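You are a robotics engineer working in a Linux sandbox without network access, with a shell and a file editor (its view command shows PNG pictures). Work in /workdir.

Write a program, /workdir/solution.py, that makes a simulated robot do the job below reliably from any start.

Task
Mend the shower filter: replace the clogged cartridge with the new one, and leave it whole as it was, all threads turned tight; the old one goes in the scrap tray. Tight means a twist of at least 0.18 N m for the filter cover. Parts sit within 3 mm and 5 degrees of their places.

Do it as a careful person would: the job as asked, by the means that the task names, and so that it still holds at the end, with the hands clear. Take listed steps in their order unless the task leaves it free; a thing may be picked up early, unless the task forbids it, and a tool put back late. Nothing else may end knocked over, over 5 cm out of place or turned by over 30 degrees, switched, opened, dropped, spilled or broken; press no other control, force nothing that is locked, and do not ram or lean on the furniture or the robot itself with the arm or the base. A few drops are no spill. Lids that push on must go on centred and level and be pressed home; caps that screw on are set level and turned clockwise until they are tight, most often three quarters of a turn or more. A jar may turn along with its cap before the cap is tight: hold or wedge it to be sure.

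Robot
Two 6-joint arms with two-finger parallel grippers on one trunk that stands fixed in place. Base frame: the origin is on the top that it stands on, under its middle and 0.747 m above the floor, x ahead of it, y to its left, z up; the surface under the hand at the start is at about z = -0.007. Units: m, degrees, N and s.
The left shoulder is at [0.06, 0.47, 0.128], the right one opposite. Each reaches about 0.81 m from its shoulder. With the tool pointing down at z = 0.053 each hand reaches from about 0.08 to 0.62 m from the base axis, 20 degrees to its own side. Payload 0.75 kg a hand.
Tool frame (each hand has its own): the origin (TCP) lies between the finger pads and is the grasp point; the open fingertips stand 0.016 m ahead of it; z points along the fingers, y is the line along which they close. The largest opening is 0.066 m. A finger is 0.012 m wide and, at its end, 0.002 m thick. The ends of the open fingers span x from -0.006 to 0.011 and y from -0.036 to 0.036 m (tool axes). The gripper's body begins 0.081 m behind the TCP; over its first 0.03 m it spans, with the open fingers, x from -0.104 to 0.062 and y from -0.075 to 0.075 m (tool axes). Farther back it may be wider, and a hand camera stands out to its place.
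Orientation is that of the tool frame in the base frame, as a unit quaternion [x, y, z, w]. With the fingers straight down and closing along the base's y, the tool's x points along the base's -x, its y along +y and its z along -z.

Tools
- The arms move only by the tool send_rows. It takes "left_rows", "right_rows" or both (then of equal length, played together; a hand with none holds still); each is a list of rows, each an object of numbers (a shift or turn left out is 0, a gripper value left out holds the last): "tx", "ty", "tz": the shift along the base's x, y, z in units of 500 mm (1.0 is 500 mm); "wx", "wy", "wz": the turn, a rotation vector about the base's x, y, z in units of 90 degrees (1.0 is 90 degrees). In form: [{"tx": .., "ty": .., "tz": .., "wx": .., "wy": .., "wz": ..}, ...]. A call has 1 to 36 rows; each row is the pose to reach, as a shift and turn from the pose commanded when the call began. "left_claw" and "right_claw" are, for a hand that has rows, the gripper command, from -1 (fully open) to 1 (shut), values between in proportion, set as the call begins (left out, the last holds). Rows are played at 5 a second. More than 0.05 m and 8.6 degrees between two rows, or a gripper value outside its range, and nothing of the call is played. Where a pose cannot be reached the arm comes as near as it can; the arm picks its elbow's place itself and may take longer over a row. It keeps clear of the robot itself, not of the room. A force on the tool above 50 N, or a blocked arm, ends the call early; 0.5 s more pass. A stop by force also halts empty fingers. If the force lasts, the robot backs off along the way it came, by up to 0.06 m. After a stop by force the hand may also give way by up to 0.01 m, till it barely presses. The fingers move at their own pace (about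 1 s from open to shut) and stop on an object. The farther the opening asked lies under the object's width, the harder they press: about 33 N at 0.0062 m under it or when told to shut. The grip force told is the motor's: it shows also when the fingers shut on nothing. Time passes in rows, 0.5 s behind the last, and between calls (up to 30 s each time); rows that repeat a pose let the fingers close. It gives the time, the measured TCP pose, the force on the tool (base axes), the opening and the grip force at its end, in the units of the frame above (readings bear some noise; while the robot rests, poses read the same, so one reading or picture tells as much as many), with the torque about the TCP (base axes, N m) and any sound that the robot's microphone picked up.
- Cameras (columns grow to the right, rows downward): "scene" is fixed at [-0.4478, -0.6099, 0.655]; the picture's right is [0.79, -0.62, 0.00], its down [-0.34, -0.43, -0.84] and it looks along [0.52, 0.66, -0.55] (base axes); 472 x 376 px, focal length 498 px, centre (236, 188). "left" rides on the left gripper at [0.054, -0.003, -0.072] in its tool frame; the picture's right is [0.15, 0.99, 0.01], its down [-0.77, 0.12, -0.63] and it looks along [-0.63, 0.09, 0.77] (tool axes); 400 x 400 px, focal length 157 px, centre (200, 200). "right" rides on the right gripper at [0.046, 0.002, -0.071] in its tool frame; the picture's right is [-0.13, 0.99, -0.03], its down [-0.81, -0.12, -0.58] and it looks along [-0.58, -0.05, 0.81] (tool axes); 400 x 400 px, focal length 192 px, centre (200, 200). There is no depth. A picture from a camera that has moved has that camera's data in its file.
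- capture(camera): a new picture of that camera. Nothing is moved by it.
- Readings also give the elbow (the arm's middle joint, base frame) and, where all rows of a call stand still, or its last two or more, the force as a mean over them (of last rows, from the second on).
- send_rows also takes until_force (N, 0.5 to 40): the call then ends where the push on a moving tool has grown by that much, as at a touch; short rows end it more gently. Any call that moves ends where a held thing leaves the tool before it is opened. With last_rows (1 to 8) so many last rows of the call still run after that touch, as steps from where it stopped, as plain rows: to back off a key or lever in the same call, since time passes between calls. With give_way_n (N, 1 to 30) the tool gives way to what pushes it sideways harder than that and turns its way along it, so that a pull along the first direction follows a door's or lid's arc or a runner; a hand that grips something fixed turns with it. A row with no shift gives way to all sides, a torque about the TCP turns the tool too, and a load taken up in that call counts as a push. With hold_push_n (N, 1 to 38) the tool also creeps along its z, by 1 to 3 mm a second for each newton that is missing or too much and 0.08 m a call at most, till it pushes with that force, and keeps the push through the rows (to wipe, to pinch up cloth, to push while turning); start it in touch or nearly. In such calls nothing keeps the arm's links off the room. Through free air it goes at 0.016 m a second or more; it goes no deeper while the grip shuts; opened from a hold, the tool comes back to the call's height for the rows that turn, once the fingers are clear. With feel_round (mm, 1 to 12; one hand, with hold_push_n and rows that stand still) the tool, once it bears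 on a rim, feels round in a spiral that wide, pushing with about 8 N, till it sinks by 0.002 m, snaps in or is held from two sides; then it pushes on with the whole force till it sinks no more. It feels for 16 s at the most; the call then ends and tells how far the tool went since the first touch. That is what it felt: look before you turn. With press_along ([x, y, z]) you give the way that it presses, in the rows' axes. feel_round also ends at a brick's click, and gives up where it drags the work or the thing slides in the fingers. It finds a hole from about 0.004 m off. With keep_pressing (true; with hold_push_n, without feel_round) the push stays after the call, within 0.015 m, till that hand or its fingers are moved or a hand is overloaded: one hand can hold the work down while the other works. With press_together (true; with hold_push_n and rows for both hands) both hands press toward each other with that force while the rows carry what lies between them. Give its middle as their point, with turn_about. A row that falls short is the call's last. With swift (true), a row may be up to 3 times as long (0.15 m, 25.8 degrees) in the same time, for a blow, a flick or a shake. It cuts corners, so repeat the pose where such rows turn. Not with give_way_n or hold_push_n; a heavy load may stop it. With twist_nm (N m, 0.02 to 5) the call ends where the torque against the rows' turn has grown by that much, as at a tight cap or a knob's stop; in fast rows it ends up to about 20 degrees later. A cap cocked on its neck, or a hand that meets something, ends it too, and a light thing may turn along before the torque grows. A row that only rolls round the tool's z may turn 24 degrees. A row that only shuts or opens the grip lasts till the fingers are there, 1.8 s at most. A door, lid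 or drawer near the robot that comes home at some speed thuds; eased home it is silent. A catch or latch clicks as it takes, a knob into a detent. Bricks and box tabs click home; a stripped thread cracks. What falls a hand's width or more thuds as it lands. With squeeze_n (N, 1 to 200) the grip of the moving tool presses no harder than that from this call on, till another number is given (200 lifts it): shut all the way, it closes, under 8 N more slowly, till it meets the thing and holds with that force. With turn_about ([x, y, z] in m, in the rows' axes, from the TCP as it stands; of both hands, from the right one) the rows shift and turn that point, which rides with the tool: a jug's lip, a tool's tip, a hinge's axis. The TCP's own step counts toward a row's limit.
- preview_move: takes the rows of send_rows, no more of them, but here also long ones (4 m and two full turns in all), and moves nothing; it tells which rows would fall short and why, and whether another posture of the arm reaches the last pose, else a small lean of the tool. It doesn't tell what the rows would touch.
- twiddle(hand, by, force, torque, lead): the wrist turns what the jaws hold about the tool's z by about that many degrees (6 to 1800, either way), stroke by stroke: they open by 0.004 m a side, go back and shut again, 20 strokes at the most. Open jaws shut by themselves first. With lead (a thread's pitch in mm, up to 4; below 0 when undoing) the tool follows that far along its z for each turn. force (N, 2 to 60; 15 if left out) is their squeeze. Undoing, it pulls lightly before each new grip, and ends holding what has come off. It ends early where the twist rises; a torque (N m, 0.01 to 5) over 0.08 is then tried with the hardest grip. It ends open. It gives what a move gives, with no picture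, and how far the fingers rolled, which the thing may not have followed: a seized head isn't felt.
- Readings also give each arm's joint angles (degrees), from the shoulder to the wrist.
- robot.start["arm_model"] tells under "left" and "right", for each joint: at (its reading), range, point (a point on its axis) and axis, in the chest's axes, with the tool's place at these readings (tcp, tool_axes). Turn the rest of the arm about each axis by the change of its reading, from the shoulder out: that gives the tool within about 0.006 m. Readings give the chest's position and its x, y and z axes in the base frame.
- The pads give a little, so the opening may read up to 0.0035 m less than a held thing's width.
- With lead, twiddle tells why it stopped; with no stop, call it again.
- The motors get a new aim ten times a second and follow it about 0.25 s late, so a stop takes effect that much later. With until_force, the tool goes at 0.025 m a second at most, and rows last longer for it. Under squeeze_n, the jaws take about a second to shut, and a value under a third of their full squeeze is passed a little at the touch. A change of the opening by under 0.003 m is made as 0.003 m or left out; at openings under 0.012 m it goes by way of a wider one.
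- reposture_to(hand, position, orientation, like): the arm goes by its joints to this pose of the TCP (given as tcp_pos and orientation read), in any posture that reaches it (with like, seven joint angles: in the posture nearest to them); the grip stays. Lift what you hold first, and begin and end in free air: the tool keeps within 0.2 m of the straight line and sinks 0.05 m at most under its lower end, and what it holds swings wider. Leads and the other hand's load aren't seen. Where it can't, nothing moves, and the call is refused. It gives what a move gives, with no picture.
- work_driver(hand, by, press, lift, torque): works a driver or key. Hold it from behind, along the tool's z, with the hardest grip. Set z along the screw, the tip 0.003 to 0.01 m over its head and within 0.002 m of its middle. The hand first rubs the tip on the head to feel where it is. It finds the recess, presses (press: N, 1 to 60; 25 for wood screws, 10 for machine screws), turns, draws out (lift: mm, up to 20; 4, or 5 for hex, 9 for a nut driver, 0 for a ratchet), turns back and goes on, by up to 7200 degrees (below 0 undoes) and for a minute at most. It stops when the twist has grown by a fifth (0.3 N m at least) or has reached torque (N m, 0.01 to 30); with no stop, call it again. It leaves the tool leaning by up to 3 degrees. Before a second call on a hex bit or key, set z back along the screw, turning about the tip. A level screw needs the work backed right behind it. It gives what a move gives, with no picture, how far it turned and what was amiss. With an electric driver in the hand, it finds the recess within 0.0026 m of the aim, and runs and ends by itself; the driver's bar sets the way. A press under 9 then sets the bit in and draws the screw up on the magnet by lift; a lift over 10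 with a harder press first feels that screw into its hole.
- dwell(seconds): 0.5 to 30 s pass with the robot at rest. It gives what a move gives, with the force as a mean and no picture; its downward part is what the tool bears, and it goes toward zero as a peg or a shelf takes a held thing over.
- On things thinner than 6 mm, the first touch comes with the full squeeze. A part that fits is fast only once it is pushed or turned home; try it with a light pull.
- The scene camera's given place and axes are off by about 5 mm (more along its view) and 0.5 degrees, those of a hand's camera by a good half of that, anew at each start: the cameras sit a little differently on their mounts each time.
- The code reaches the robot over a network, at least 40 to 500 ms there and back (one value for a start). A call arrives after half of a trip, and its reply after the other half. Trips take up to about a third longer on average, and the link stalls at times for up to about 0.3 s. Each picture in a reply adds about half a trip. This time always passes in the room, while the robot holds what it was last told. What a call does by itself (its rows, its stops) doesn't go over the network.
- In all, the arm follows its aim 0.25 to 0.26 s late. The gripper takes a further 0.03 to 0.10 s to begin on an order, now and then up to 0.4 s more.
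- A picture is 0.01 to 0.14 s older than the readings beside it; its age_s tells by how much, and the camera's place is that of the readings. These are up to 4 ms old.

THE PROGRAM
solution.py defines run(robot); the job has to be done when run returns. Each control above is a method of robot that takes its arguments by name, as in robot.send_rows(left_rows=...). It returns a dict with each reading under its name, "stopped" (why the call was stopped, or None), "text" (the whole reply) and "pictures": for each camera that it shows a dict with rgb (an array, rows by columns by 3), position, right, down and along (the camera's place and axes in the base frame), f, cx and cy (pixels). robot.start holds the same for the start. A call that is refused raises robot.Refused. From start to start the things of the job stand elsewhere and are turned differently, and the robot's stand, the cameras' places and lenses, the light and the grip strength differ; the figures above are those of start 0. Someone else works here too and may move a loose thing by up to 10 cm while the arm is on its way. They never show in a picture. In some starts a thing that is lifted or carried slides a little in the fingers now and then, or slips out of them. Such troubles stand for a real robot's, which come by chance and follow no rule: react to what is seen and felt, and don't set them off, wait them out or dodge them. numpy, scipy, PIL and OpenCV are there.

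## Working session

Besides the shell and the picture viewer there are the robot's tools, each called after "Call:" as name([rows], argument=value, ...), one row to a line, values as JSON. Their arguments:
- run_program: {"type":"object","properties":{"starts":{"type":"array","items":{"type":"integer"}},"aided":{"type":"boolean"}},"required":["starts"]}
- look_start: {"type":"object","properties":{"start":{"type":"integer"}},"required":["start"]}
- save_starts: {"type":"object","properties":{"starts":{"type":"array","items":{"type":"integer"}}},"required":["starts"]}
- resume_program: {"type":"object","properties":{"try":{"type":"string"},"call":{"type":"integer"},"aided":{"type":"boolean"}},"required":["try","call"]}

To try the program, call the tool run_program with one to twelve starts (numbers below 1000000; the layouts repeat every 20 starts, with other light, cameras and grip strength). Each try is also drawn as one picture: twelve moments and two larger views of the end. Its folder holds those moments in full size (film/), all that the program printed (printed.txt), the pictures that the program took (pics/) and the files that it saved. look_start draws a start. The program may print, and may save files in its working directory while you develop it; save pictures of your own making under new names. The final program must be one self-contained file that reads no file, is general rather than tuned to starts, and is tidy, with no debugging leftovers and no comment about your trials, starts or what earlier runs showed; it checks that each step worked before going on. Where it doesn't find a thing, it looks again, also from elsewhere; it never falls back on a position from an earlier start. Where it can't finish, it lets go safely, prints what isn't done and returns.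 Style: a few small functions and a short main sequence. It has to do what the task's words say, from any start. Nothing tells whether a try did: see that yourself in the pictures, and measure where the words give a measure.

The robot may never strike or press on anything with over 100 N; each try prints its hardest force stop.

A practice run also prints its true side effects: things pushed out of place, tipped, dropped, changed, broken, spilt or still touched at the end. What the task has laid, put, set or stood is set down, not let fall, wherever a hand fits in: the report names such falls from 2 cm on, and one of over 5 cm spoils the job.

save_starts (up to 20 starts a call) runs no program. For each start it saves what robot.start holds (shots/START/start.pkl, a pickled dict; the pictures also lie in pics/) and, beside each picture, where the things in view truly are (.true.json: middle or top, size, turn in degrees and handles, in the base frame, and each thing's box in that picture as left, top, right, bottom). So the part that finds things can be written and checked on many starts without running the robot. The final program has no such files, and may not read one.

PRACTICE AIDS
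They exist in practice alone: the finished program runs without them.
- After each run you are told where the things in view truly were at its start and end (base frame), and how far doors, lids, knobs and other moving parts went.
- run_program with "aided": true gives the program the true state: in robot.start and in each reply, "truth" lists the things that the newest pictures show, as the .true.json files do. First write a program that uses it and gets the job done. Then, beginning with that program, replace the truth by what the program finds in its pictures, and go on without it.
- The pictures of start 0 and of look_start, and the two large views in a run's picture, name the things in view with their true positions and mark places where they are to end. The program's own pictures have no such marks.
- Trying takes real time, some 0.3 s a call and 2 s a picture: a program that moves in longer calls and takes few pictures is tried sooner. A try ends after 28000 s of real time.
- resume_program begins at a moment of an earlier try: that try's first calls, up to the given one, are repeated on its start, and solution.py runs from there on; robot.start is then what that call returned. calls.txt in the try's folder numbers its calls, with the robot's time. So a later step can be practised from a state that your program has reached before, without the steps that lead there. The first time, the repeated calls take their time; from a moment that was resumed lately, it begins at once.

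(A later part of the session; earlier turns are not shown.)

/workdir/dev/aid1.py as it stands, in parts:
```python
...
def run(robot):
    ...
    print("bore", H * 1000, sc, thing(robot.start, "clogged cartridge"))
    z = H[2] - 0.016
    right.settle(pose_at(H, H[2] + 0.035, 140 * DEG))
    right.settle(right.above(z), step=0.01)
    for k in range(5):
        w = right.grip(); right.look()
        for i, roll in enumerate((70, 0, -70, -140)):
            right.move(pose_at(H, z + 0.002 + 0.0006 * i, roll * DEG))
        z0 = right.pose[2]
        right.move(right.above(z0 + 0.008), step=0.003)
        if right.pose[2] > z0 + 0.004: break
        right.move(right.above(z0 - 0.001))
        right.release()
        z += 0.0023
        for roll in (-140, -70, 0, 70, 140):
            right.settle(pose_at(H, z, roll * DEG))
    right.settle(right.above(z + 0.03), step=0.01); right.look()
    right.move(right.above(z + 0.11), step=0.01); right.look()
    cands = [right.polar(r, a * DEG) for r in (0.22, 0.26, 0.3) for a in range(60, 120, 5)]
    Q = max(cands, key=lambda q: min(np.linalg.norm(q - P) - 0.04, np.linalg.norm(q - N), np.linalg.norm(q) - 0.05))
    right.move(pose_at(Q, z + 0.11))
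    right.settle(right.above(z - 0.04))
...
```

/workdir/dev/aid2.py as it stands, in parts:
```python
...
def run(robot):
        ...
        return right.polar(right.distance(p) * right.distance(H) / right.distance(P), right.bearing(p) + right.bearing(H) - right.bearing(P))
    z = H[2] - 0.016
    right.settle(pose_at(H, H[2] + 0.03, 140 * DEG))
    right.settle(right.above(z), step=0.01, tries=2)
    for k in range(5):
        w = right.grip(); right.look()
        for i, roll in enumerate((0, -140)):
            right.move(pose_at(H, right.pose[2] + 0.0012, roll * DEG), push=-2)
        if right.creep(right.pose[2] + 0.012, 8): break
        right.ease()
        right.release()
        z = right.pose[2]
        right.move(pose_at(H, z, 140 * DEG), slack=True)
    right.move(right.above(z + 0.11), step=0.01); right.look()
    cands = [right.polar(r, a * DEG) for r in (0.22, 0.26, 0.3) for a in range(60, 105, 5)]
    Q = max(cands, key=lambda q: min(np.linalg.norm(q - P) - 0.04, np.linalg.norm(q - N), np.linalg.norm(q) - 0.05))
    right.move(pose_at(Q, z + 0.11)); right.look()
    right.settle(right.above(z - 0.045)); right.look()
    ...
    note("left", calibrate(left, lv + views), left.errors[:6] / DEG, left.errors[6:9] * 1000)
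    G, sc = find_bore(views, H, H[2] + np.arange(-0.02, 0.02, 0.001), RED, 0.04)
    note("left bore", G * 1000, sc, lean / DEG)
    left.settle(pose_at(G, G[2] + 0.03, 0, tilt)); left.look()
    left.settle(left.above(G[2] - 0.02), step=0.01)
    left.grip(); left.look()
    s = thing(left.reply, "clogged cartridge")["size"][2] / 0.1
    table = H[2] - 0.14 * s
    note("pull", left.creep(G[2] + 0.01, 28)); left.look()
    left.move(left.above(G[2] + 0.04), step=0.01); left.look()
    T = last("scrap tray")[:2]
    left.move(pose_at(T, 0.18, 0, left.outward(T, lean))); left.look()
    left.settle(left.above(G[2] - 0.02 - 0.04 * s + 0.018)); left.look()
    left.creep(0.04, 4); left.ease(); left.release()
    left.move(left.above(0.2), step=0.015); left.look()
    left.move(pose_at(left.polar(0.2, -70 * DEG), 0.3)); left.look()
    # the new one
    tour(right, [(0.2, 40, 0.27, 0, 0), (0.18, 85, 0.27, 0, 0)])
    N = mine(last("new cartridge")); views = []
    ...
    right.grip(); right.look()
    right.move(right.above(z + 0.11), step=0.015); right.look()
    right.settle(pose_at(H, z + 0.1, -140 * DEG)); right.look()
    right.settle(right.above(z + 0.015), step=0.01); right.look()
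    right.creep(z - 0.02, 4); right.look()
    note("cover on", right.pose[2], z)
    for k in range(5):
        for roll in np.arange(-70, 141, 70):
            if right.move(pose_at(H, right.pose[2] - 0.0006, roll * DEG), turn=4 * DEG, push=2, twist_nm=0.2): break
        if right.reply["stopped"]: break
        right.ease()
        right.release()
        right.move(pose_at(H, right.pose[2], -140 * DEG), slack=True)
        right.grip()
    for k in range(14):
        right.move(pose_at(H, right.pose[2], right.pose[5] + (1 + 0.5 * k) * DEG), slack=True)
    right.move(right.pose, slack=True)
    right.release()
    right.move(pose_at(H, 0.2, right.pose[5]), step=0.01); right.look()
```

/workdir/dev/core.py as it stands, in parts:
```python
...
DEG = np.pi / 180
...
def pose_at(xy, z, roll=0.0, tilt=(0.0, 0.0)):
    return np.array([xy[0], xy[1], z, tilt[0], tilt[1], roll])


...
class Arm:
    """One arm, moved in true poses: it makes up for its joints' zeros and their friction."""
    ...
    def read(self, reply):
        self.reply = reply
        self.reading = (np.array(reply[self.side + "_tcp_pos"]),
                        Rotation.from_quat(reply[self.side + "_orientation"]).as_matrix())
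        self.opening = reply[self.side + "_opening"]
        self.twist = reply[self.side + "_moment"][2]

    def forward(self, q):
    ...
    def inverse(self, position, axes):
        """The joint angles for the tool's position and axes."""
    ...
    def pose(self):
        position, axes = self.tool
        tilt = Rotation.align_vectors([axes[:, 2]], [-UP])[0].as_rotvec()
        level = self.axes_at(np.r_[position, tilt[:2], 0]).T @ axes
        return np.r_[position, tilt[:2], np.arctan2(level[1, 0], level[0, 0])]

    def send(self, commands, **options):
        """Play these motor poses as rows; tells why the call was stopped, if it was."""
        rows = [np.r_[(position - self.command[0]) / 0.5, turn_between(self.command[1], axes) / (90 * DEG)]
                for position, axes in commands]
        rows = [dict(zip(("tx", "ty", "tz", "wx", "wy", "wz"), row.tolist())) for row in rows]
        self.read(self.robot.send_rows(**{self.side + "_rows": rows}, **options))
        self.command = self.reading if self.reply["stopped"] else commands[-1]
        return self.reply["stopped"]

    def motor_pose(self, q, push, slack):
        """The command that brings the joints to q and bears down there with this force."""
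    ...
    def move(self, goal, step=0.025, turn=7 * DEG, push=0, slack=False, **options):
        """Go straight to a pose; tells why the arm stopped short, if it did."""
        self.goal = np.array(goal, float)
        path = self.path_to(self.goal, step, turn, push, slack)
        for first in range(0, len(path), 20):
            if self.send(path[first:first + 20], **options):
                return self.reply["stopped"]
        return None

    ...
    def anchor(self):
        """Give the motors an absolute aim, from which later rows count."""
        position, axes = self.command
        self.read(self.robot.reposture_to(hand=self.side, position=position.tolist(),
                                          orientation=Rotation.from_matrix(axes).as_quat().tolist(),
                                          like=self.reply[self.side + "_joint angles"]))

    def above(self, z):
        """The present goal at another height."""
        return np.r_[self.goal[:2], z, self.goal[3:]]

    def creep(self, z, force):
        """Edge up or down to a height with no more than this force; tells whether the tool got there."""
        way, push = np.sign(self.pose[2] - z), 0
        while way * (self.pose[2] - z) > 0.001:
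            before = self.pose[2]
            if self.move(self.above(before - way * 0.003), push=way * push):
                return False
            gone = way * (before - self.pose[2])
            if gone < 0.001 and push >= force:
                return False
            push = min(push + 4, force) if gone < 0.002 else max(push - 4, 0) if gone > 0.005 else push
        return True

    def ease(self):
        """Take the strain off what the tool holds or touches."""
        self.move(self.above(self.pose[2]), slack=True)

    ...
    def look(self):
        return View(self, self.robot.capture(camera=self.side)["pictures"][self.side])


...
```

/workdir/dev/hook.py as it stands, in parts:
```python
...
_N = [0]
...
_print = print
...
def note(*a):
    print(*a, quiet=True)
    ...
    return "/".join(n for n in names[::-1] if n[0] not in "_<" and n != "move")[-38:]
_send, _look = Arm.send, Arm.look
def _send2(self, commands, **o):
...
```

```bash
cd /workdir && cat > dev/t.sh <<'E'
#!/bin/bash
# t.sh run pattern before after
n=$(grep -n "$2" runs/$1/trace.txt | head -1 | cut -d: -f1); sed -n "$((n>$3?n-$3:1)),$((n+$4))p" runs/$1/trace.txt | grep -v ' look$' | sed 's/ err(/ e(/; s/^\([0-9]*\) [0-9]*s /\1 /' | cut -c1-${5:-175}
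E
chmod +x dev/t.sh; dev/t.sh 011_start9 "# cover on" 6 22; grep -h STOP runs/011_start{1,9}/trace.txt | cut -c1-420
```

```text
229 r settle at(181.2,-27.5,144.3 r-140) e(-0.3,0.5,-4.7,-0.5,0.1,-0.2) F(-2,-3,2) Mz0.01 op55.8 cov(179,-17,115 y25 t4)
231 r creep at(181.1,-28.2,144.0 r-138) e(-0.4,-0.2,2.7,0.3,-0.1,2.5) F(3,17,-0) Mz0.03 op55.8 cov(179,-18,114 y23 t3)
232 r creep at(181.3,-28.5,141.9 r-140) e(-0.2,-0.5,0.8,0.3,0.1,0.4) F(-4,-7,9) Mz-0.04 op55.8 cov(179,-18,112 y25 t3)
233 r creep at(181.2,-27.9,141.9 r-140) e(-0.3,0.1,3.1,0.3,-0.7,-0.1) F(-4,-2,14) Mz-0.04 op55.8 cov(179,-17,113 y25 t4)
# cover on 0.1419194555819485 0.13400063399138304
235 r  at(182.9,-26.6,145.6 r-68) e(1.4,1.4,4.3,-0.7,1.5,1.8) F(-1,-1,0) Mz0.03 op55.7 cov(179,-22,116 y-47 t5)
236 r  at(180.9,-25.6,146.9 r1) e(-0.6,2.4,1.9,1.2,-0.5,0.6) F(6,18,0) Mz0.07 op55.7 new(176,-20,90 y-141 t1) cov(173,-21,117 y-115 t4)
237 r  at(187.0,-28.5,148.1 r72) e(5.5,-0.5,1.8,1.0,1.0,1.9) F(-2,-7,-4) Mz-0.02 op55.7 new(175,-21,90 y-141 t1) cov(175,-19,118 y173 t4)
238 r  at(181.5,-29.2,148.4 r141) e(-0.0,-1.2,1.0,-0.6,-1.8,0.5) F(0,-6,-2) Mz0.08 op55.7 new(174,-20,90 y-141 t1) cov(174,-16,119 y105 t5)
239 r ease at(181.7,-28.8,148.7 r141) e(0.2,-0.8,0.3,-0.2,-1.2,0.8) F(3,11,1) Mz0.00 op55.7 cov(174,-16,119 y104 t5)
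240 r release at(181.9,-26.6,150.0 r140) e(0.4,1.4,1.6,1.0,-1.5,0.4) F(3,11,-0) Mz0.02 op65.7 cov(175,-20,105 y101 t0)
241 r  at(181.4,-27.1,158.5 r4) e(-0.1,0.9,8.5,1.9,-0.3,144.1) F(-2,-5,-1) Mz0.02 op65.7
242 r  at(182.5,-26.6,160.1 r-133) e(1.0,1.4,10.1,0.4,-1.2,7.5) F(-1,-2,0) Mz-0.03 op65.7
243 r  at(182.6,-26.2,160.1 r-139) e(1.1,1.8,10.1,0.4,-1.2,0.6) F(1,5,4) Mz0.02 op65.7
244 r grip at(183.2,-26.7,159.5 r-139) e(1.7,1.3,9.5,0.3,-1.4,0.5) F(1,4,4) Mz-0.09 op55.5
245 r  at(184.2,-29.2,159.5 r-69) e(2.7,-1.2,0.6,-1.7,1.4,1.3) F(-5,-10,-6) Mz0.01 op55.5 cov(175,-20,105 y30 t0)
246 r  at(180.8,-30.5,158.5 r1) e(-0.7,-2.5,-0.4,0.2,0.8,1.1) F(5,9,0) Mz0.10 op55.4 cov(175,-20,104 y-40 t0)
247 r  at(178.9,-28.4,157.2 r71) e(-2.6,-0.4,-0.7,0.2,-0.3,0.8) F(-4,-16,-8) Mz-0.04 op55.4 cov(175,-20,103 y-109 t0)
248 r  at(180.4,-26.0,157.0 r141) e(-1.1,2.0,0.4,0.5,-0.1,1.5) F(-5,-8,-2) Mz0.02 op55.4 cov(175,-20,103 y180 t0)
249 r ease at(180.0,-26.0,157.0 r141) e(-1.5,2.0,0.0,0.8,-0.4,1.2) F(5,19,1) Mz0.04 op55.4 cov(175,-20,103 y-180 t0)
250 r release at(182.6,-26.7,157.3 r141) e(1.1,1.3,0.3,0.6,-1.2,0.7) F(2,7,-2) Mz-0.02 op66.0
251 r  at(180.7,-27.1,165.7 r5) e(-0.8,0.9,8.4,1.6,-0.1,144.5) F(-4,-10,-4) Mz-0.04 op66.0
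252 r  at(183.3,-25.8,167.1 r-133) e(1.8,2.2,9.8,0.4,-1.2,7.4) F(1,1,1) Mz-0.03 op66.0
253 r  at(183.2,-25.9,167.1 r-139) e(1.7,2.1,9.8,0.4,-1.1,0.5) F(0,5,2) Mz0.01 op66.0
254 r grip at(174.4,-22.0,168.4 r-139) e(-7.1,6.0,11.1,1.0,-1.1,0.8) F(-1,6,2) Mz-0.04 op0.0 cov(175,-20,103 y-163 t0)
255 r  at(187.0,-26.4,173.1 r-68) e(5.5,1.6,5.3,-0.4,1.5,1.9) F(-2,-0,1) Mz0.00 op0.0
256 r  at(177.2,-26.5,174.7 r1) e(-4.3,1.5,2.3,1.2,0.0,0.9) F(2,8,-0) Mz0.01 op0.0
167 239s r creep at(138.6,-85.9,128.1 r90) err(-0.4,-0.4,2.9,0.2,-0.2,-0.1) F(0,1,2) Mz-0.09 op41.7 STOP stopped in row 1 (right hand): the force on the tool passed its limit at 52 N (the readings are from after the stop); the commanded pose is now the measured one
231 362s r  at(140.1,-85.1,138.3 r68) err(1.1,0.4,-0.1,0.3,-1.2,-2.0) F(1,3,-0) Mz-0.10 op57.9 cov(149,-89,107 y163 t0) STOP stopped in row 18 (right hand): the torque grew by the amount asked; the commanded pose is now the measured one
184 272s r creep at(180.6,-28.3,125.4 r90) err(-0.9,-0.3,3.4,0.3,-0.0,0.1) F(-2,-4,-2) Mz0.02 op40.5 STOP stopped in row 1 (right hand): the force on the tool passed its limit at 50 N (the readings are from after the stop); the commanded pose is now the measured one
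```

```bash
cd /workdir && dev/t.sh 011_start9 "# pull" 8 5;  dev/t.sh 011_start1 "# pull" 6 4; dev/t.sh 011_start1 "# cover on" 6 5; cat runs/011_start*/printed.txt
```

```text
115 l creep at(178.1,-16.0,122.9 r0) e(-0.4,0.5,-2.8,0.3,0.3,0.1) F(-4,13,-4) Mz-0.04 op40.4 old(174,-19,90 y-91 t0)
116 l creep at(178.1,-16.0,122.9 r0) e(-0.4,0.5,-3.0,0.3,0.3,0.0) F(2,-6,-12) Mz-0.03 op40.4
117 l creep at(178.1,-16.0,122.9 r0) e(-0.4,0.5,-3.0,0.3,0.3,0.0) F(0,-0,-19) Mz0.00 op40.4
118 l creep at(178.1,-15.9,122.9 r0) e(-0.4,0.6,-3.0,0.3,0.3,0.0) F(-1,2,-25) Mz-0.01 op40.4
119 l creep at(178.1,-15.9,123.0 r0) e(-0.4,0.6,-2.9,0.3,0.3,0.0) F(2,-7,-20) Mz-0.01 op40.4
120 l creep at(178.1,-15.9,124.1 r0) e(-0.4,0.6,-1.9,0.5,0.1,0.0) F(0,1,-29) Mz-0.01 op40.4 old(174,-19,91 y-91 t0)
121 l creep at(180.1,-24.4,159.1 r-0) e(1.6,-7.9,32.1,-4.4,-1.3,-0.2) F(1,-2,-2) Mz-0.05 op40.7 old(176,-28,126 y-90 t3)
# pull True
122 l  look old(175,-29,129 y-90 t2)
123 l  at(177.2,-16.8,180.9 r-0) e(-1.3,-0.3,-2.1,0.2,0.1,-0.2) F(-3,14,-6) Mz0.02 op40.4 old(173,-17,148 y-90 t8)
125 l  at(249.1,262.0,178.0 r0) e(-0.9,1.0,-2.0,0.1,-0.1,0.1) F(6,-6,2) Mz-0.05 op40.4 old(245,262,145 y-62 t8)
101 l creep at(142.2,-89.5,141.6 r-0) e(0.2,-0.0,1.7,0.1,-0.1,-0.1) F(0,-1,-8) Mz-0.05 op41.7 old(149,-90,107 y-92 t0)
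102 l creep at(142.1,-89.5,146.2 r0) e(0.1,-0.0,1.6,0.0,-0.1,0.1) F(0,-1,-8) Mz0.02 op41.7 old(149,-90,112 y-92 t0)
103 l creep at(142.0,-89.7,151.5 r0) e(0.0,-0.2,2.4,0.0,-0.3,0.2) F(1,0,-8) Mz0.02 op41.7 old(149,-90,117 y-92 t0)
104 l creep at(141.6,-89.1,152.7 r0) e(-0.4,0.4,-1.9,0.2,-0.1,0.1) F(0,-2,-8) Mz-0.02 op41.7 old(148,-90,118 y-92 t0)
105 l creep at(141.5,-90.2,159.4 r0) e(-0.5,-0.7,3.8,-0.4,-0.2,0.0) F(1,-4,-7) Mz0.00 op41.7 old(148,-91,125 y-92 t0)
106 l creep at(141.0,-89.6,161.5 r0) e(-1.0,-0.1,-1.0,0.0,-0.1,0.1) F(-2,14,-5) Mz0.02 op41.7 old(148,-90,127 y-92 t0)
# pull True
108 l  at(141.9,-89.6,190.1 r0) e(-0.1,-0.1,-1.9,0.6,0.1,0.4) F(-3,18,-8) Mz-0.01 op41.7 old(149,-90,156 y-92 t1)
110 l  at(229.6,209.1,180.3 r1) e(2.6,0.1,0.3,0.2,-0.0,0.6) F(4,-9,2) Mz0.02 op41.7 old(235,210,143 y-66 t1)
213 r creep at(139.3,-84.9,139.6 r-138) e(0.3,0.6,0.0,0.2,-0.1,2.2) F(1,3,4) Mz0.02 op57.3 cov(147,-91,115 y-152 t2)
214 r creep at(139.4,-85.0,136.6 r-140) e(0.4,0.5,0.0,0.0,-0.1,0.4) F(1,3,4) Mz0.00 op57.3 cov(148,-91,112 y-151 t2)
215 r creep at(139.4,-84.9,135.9 r-140) e(0.4,0.6,2.3,0.0,-0.1,0.1) F(1,4,9) Mz0.03 op57.3 cov(148,-91,111 y-150 t2)
216 r creep at(140.9,-83.6,134.8 r-140) e(1.9,1.9,2.0,0.5,-0.2,-0.4) F(2,10,14) Mz-0.10 op57.3 cov(149,-89,111 y-150 t0)
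217 r creep at(140.8,-83.4,134.9 r-139) e(1.8,2.1,3.0,0.7,-0.6,1.2) F(6,4,14) Mz0.04 op57.3 cov(149,-89,111 y-151 t0)
218 r  look cov(149,-89,111 y-152 t0)
# cover on 0.1348500975869056 0.13128773000737248
219 r  at(141.2,-86.4,134.6 r-69) e(2.2,-0.9,0.3,-0.5,-0.1,0.9) F(6,6,4) Mz0.07 op57.3 cov(149,-89,110 y139 t0)
220 r  at(138.9,-87.9,133.9 r0) e(-0.1,-2.4,-0.1,0.3,0.5,0.4) F(5,11,2) Mz0.06 op57.3 cov(149,-89,109 y69 t0)
221 r  at(136.2,-86.1,133.6 r70) e(-2.8,-0.6,0.3,0.4,-0.6,0.1) F(-0,-5,-3) Mz0.03 op57.3 cov(149,-89,109 y0 t0)
222 r  at(137.5,-83.5,133.0 r141) e(-1.5,2.0,0.0,1.0,-0.1,1.4) F(-2,-4,-8) Mz0.05 op57.3 cov(149,-89,108 y-72 t0)
223 r ease at(137.4,-83.5,133.0 r141) e(-1.6,2.0,-0.0,1.0,-0.2,1.4) F(3,10,0) Mz-0.05 op57.3
```

```bash
cd /workdir && python3 - <<'E'
s=open('dev/core.py').read()
s=s.replace('''        self.command = self.reading if self.reply["stopped"] else commands[-1]
        return self.reply["stopped"]
''','''        self.command, stopped = commands[-1], self.reply["stopped"]
        if stopped or "out of reach" in self.reply["text"]:
            self.anchor()
        return stopped
''')
s=s.replace('''            if self.send(path[first:first + 20], **options):
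                return self.reply["stopped"]
''','''            if stopped := self.send(path[first:first + 21], **options):
                return stopped
''').replace("range(0, len(path), 20)","range(0, len(path), 21)")
s=s.replace('''        position, axes = self.command
        self.read(self.robot.reposture_to''','''        position, axes = self.command = self.motor_pose(self.inverse(*self.reading), 0, True)
        self.read(self.robot.reposture_to''')
s=s.replace('''        self.twist = reply[self.side + "_moment"][2]
''','''        self.load, self.twist = reply[self.side + "_force"][2], reply[self.side + "_moment"][2]
''')
a=s.index('    def creep('); b=s.index('    def ease(')
s=s[:a]+'''    def lower(self, z, force):
        """Edge down to a height with no more than this force; tells whether the tool got there."""
        push = 0
        while self.pose[2] > z + 0.001:
            before = self.pose[2]
            if self.move(self.above(before - 0.003), push=push):
                return False
            sunk = before - self.pose[2]
            if sunk < 0.001 and (push >= force or self.load > 40):
                return False
            push = np.clip(push + (4 if sunk < 0.002 else -4 if sunk > 0.005 else 0), 0, force)
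        return True

'''+s[b:]
open('dev/core.py','w').write(s)
s=open('dev/aid2.py').read()
s=s.replace('''        if right.creep(right.pose[2] + 0.012, 8): break
''','''        z0 = right.pose[2]
        right.move(right.above(z0 + 0.006), step=0.003)
        if right.pose[2] > z0 + 0.002:
            right.move(right.above(z0 + 0.016), step=0.003)
            if right.pose[2] > z0 + 0.008: break
''')
s=s.replace('''    note("pull", left.creep(G[2] + 0.01, 28)); left.look()
    left.move(left.above(G[2] + 0.04), step=0.01); left.look()
''','''    for h in (0, 0.02, 0.04): left.move(left.above(G[2] + h), step=0.003)
    note("pull"); left.look()
''').replace(".creep(",".lower(")
s=s.replace('''right.lower(H[2] - 0.03, 36)''','''right.lower(H[2] - 0.03, 32)''')
s=s.replace('''            if right.move(pose_at(H, right.pose[2] - 0.0006, roll * DEG), turn=4 * DEG, push=2, twist_nm=0.2): break
        if right.reply["stopped"]: break
''','''            if stop := right.move(pose_at(H, right.pose[2] - 0.0006, roll * DEG), turn=4 * DEG, push=2, twist_nm=0.2): break
        if stop: break
''')
s=s.replace('''    for k in range(14):
        right.move(pose_at(H, right.pose[2], right.pose[5] + (1 + 0.5 * k) * DEG), slack=True)
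''','''    note("turned", k * 280 + right.pose[5] / DEG + 140)
    for k in range(2):
        right.move(pose_at(H, right.pose[2], right.pose[5] + 3.5 * DEG), slack=True)
''')
open('dev/aid2.py','w').write(s)
s=open('dev/hook.py').read()
s=s.replace("_send, _look = Arm.send, Arm.look","""_send, _look, _anchor = Arm.send, Arm.look, Arm.anchor
def _anchor2(self):
    p, text = self.pose, self.reply["text"]; _anchor(self); _N[0] += 1
    _print("%d %s anchor moved" % (_N[0], self.side[0]), (self.pose - p)[:3] * 1000, "".join(" !" + l for l in text.split("\\n") if not l.startswith(("left_", "right_", "left joints", "right joints", "chest", "clock", "stopped", "stops so"))), file=_TRACE)
Arm.anchor = _anchor2""")
open('dev/hook.py','w').write(s)
E
cat dev/core.py dev/aid2.py dev/hook.py > solution.py
```

```text
(no output)
```

Call:
run_program(starts=[0,3,4,5,6,7,8,9,11,12], aided=true)

```text
start 0: the program ran to its end; ended at 341 s after 212 calls; force stops 0; side effects: none; picture: runs/012_start0/film.png
truly, at the start (base frame, m): new cartridge middle [0.019, -0.307, 0.046], turned 38.0 degrees; filter cover middle [0.1, -0.052, 0.1], turned 127.0 degrees; clogged cartridge middle [0.1, -0.052, 0.089], turned -91.0 degrees; tape measure middle [0.489, -0.614, 0.029], turned -130.0 degrees; scrap tray middle [0.148, 0.252, 0.01], turned -92.0 degrees; leaflet middle [0.391, 0.072, 0.121], turned -109.0 degrees
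truly, at the end (base frame, m): new cartridge middle [0.099, -0.05, 0.09], turned -69.0 degrees; filter cover middle [0.214, -0.013, 0.023], turned -20.0 degrees; clogged cartridge middle [0.15, 0.247, 0.05], turned -73.0 degrees; scrap tray middle [0.148, 0.25, 0.01], turned -92.0 degrees; leaflet middle [0.391, 0.072, 0.121], turned -109.0 degrees
cover moved

start 3: the program ran to its end; ended at 370 s after 239 calls; force stops 1, the hardest at 50 N; side effects: none; picture: runs/012_start3/film.png
truly, at the start (base frame, m): new cartridge middle [0.175, -0.088, 0.048], turned 49.0 degrees; filter cover middle [0.093, -0.153, 0.1], turned -98.0 degrees; clogged cartridge middle [0.093, -0.153, 0.091], turned -98.0 degrees; scrap top [0.202, 0.115, -0.002], turned -107.0 degrees; leaflet middle [0.376, -0.163, 0.134], turned -91.0 degrees; cross handle middle [0.237, -0.541, 0.003], turned -19.0 degrees; tape measure middle [0.333, -0.701, 0.026], turned -64.0 degrees
truly, at the end (base frame, m): new cartridge middle [0.093, -0.152, 0.091], turned -34.0 degrees; filter cover middle [0.093, -0.153, 0.1], turned 142.0 degrees; clogged cartridge middle [0.205, 0.116, 0.052], turned -79.0 degrees; scrap top [0.202, 0.115, -0.002], turned -107.0 degrees; leaflet middle [0.376, -0.163, 0.134], turned -91.0 degrees; scrap tray middle [0.202, 0.115, 0.011], turned -107.0 degrees

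start 4: the program ran to its end; ended at 400 s after 229 calls; force stops 0; side effects: none; picture: runs/012_start4/film.png
truly, at the start (base frame, m): new cartridge middle [0.095, -0.181, 0.043], turned 101.0 degrees; filter cover middle [0.171, -0.039, 0.091], turned 114.0 degrees; clogged cartridge middle [0.171, -0.039, 0.081], turned -59.0 degrees; scrap top [0.076, 0.233, -0.001], turned -57.0 degrees; leaflet middle [0.404, 0.151, 0.137], turned -60.0 degrees; cross handle middle [0.489, -0.237, 0.004], turned 16.0 degrees; scrap tray middle [0.076, 0.233, 0.011], turned -57.0 degrees
truly, at the end (base frame, m): new cartridge middle [0.17, -0.039, 0.081], turned 4.0 degrees; filter cover middle [0.171, -0.039, 0.089], turned -58.0 degrees; clogged cartridge middle [0.082, 0.232, 0.047], turned -67.0 degrees; scrap top [0.076, 0.231, -0.001], turned -57.0 degrees; scrap tray middle [0.076, 0.231, 0.011], turned -57.0 degrees; leaflet middle [0.404, 0.151, 0.137], turned -60.0 degrees; cross handle middle [0.489, -0.237, 0.004], turned 16.0 degrees

start 5: the program ran to its end; ended at 351 s after 223 calls; force stops 0; side effects: none; picture: runs/012_start5/film.png
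truly, at the start (base frame, m): new cartridge middle [0.293, -0.252, 0.044], turned 79.0 degrees; filter cover middle [0.345, -0.09, 0.095], turned -18.0 degrees; clogged cartridge middle [0.345, -0.09, 0.085], turned -88.0 degrees; scrap top [0.385, 0.21, -0.004], turned -82.0 degrees; scrap tray middle [0.385, 0.21, 0.008], turned -82.0 degrees; leaflet middle [0.618, -0.157, 0.119], turned -99.0 degrees; cross handle middle [0.549, -0.437, 0.0], turned -40.0 degrees
truly, at the end (base frame, m): new cartridge middle [0.345, -0.091, 0.085], turned 0.0 degrees; filter cover middle [0.345, -0.09, 0.095], turned -60.0 degrees; clogged cartridge middle [0.398, 0.201, 0.048], turned -63.0 degrees; scrap top [0.385, 0.21, -0.004], turned -82.0 degrees; leaflet middle [0.618, -0.157, 0.119], turned -99.0 degrees; scrap tray middle [0.385, 0.21, 0.008], turned -82.0 degrees; cross handle middle [0.549, -0.437, 0.0], turned -40.0 degrees

start 6: the program ran to its end; ended at 489 s after 262 calls; force stops 0; side effects: none; picture: runs/012_start6/film.png
truly, at the start (base frame, m): new cartridge middle [0.302, -0.184, 0.043], turned -56.0 degrees; filter cover middle [0.221, -0.1, 0.091], turned 31.0 degrees; clogged cartridge middle [0.221, -0.1, 0.082], turned -57.0 degrees; scrap top [0.101, 0.188, -0.002], turned -47.0 degrees; leaflet middle [0.402, 0.145, 0.125], turned -58.0 degrees; scrap tray middle [0.101, 0.188, 0.011], turned -47.0 degrees; cross handle middle [0.504, -0.372, 0.003], turned -1.0 degrees
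truly, at the end (base frame, m): new cartridge middle [0.387, -0.052, 0.013], turned -146.0 degrees; filter cover middle [0.221, -0.1, 0.092], turned 25.0 degrees; clogged cartridge middle [0.22, -0.1, 0.083], turned -55.0 degrees; scrap top [0.101, 0.188, -0.002], turned -47.0 degrees; scrap tray middle [0.101, 0.188, 0.011], turned -47.0 degrees; leaflet middle [0.402, 0.145, 0.125], turned -58.0 degrees; cross handle middle [0.504, -0.372, 0.003], turned -1.0 degrees

start 7: the program ran to its end; ended at 370 s after 216 calls; force stops 0; side effects: none; picture: runs/012_start7/film.png
truly, at the start (base frame, m): new cartridge middle [0.241, -0.241, 0.046], turned -113.0 degrees; filter cover middle [0.204, -0.088, 0.096], turned 85.0 degrees; clogged cartridge middle [0.204, -0.088, 0.086], turned -97.0 degrees; scrap top [0.315, 0.187, 0.0], turned -100.0 degrees; leaflet middle [0.434, -0.195, 0.136], turned -94.0 degrees; scrap tray middle [0.315, 0.187, 0.012], turned -100.0 degrees; cross handle middle [0.271, -0.482, 0.005], turned -8.0 degrees
truly, at the end (base frame, m): new cartridge middle [0.204, -0.088, 0.086], turned 174.0 degrees; filter cover middle [0.204, -0.088, 0.095], turned -13.0 degrees; clogged cartridge middle [0.313, 0.181, 0.05], turned -74.0 degrees; scrap top [0.315, 0.187, 0.0], turned -100.0 degrees; leaflet middle [0.434, -0.195, 0.136], turned -94.0 degrees; scrap tray middle [0.315, 0.187, 0.012], turned -100.0 degrees; cross handle middle [0.271, -0.482, 0.005], turned -8.0 degrees

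start 8: the program ran to its end; ended at 450 s after 233 calls; force stops 0; side effects: none; picture: runs/012_start8/film.png
truly, at the start (base frame, m): new cartridge middle [0.124, -0.153, 0.045], turned -7.0 degrees; filter cover middle [0.185, -0.126, 0.093], turned -81.0 degrees; clogged cartridge middle [0.185, -0.126, 0.084], turned -81.0 degrees; scrap top [0.196, 0.178, 0.0], turned -93.0 degrees; leaflet middle [0.5, -0.157, 0.133], turned -84.0 degrees; scrap tray middle [0.196, 0.178, 0.012], turned -93.0 degrees; cross handle middle [0.464, -0.466, 0.005], turned 52.0 degrees
truly, at the end (base frame, m): new cartridge middle [0.184, -0.126, 0.084], turned -105.0 degrees; filter cover middle [0.185, -0.126, 0.093], turned -82.0 degrees; clogged cartridge middle [0.195, 0.171, 0.049], turned -68.0 degrees; scrap top [0.196, 0.178, 0.0], turned -93.0 degrees; scrap tray middle [0.196, 0.178, 0.012], turned -93.0 degrees; leaflet middle [0.5, -0.157, 0.133], turned -84.0 degrees

start 9: the program ran to its end; ended at 434 s after 242 calls; force stops 1, the hardest at 50 N; side effects: none; picture: runs/012_start9/film.png
truly, at the start (base frame, m): new cartridge middle [0.158, -0.275, 0.048], turned -62.0 degrees; filter cover middle [0.175, -0.02, 0.099], turned -91.0 degrees; clogged cartridge middle [0.175, -0.02, 0.09], turned -91.0 degrees; scrap top [0.25, 0.261, 0.0], turned -84.0 degrees; leaflet middle [0.415, -0.118, 0.127], turned -93.0 degrees; scrap tray middle [0.25, 0.261, 0.012], turned -84.0 degrees; cross handle middle [0.37, -0.429, 0.004], turned 56.0 degrees
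truly, at the end (base frame, m): new cartridge middle [0.175, -0.02, 0.09], turned -140.0 degrees; filter cover middle [0.175, -0.02, 0.099], turned 71.0 degrees; clogged cartridge middle [0.249, 0.259, 0.052], turned -62.0 degrees; scrap top [0.25, 0.261, 0.0], turned -84.0 degrees; leaflet middle [0.415, -0.118, 0.127], turned -93.0 degrees; scrap tray middle [0.25, 0.261, 0.012], turned -84.0 degrees

start 11: the program ran to its end; ended at 343 s after 210 calls; force stops 0; side effects: none; picture: runs/012_start11/film.png
truly, at the start (base frame, m): new cartridge middle [0.159, -0.178, 0.043], turned -171.0 degrees; filter cover middle [0.303, -0.099, 0.09], turned 93.0 degrees; clogged cartridge middle [0.303, -0.099, 0.081], turned -94.0 degrees; scrap top [0.391, 0.162, 0.0], turned -103.0 degrees; scrap tray middle [0.391, 0.162, 0.011], turned -103.0 degrees; leaflet middle [0.619, -0.147, 0.134], turned -99.0 degrees; cross handle middle [0.368, -0.519, 0.005], turned -59.0 degrees
truly, at the end (base frame, m): new cartridge middle [0.303, -0.099, 0.081], turned 84.0 degrees; filter cover middle [0.303, -0.099, 0.089], turned -1.0 degrees; clogged cartridge middle [0.398, 0.157, 0.047], turned -70.0 degrees; scrap top [0.391, 0.162, 0.0], turned -103.0 degrees; leaflet middle [0.619, -0.147, 0.134], turned -99.0 degrees; scrap tray middle [0.391, 0.162, 0.011], turned -103.0 degrees

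start 12: the program ran to its end; ended at 327 s after 221 calls; force stops 0; side effects: none; picture: runs/012_start12/film.png
truly, at the start (base frame, m): new cartridge middle [0.166, -0.185, 0.042], turned -25.0 degrees; filter cover middle [0.177, -0.056, 0.093], turned -23.0 degrees; clogged cartridge middle [0.177, -0.056, 0.083], turned -87.0 degrees; scrap top [0.236, 0.236, -0.004], turned -90.0 degrees; leaflet middle [0.393, -0.132, 0.114], turned -78.0 degrees; scrap tray middle [0.236, 0.236, 0.008], turned -90.0 degrees; cross handle middle [0.379, -0.459, 0.0], turned -53.0 degrees
truly, at the end (base frame, m): new cartridge middle [0.177, -0.056, 0.083], turned -111.0 degrees; filter cover middle [0.177, -0.056, 0.092], turned -176.0 degrees; clogged cartridge middle [0.231, 0.231, 0.047], turned -63.0 degrees; scrap top [0.237, 0.235, -0.004], turned -90.0 degrees; leaflet middle [0.393, -0.132, 0.114], turned -78.0 degrees; scrap tray middle [0.237, 0.235, 0.008], turned -90.0 degrees
cover moved
```

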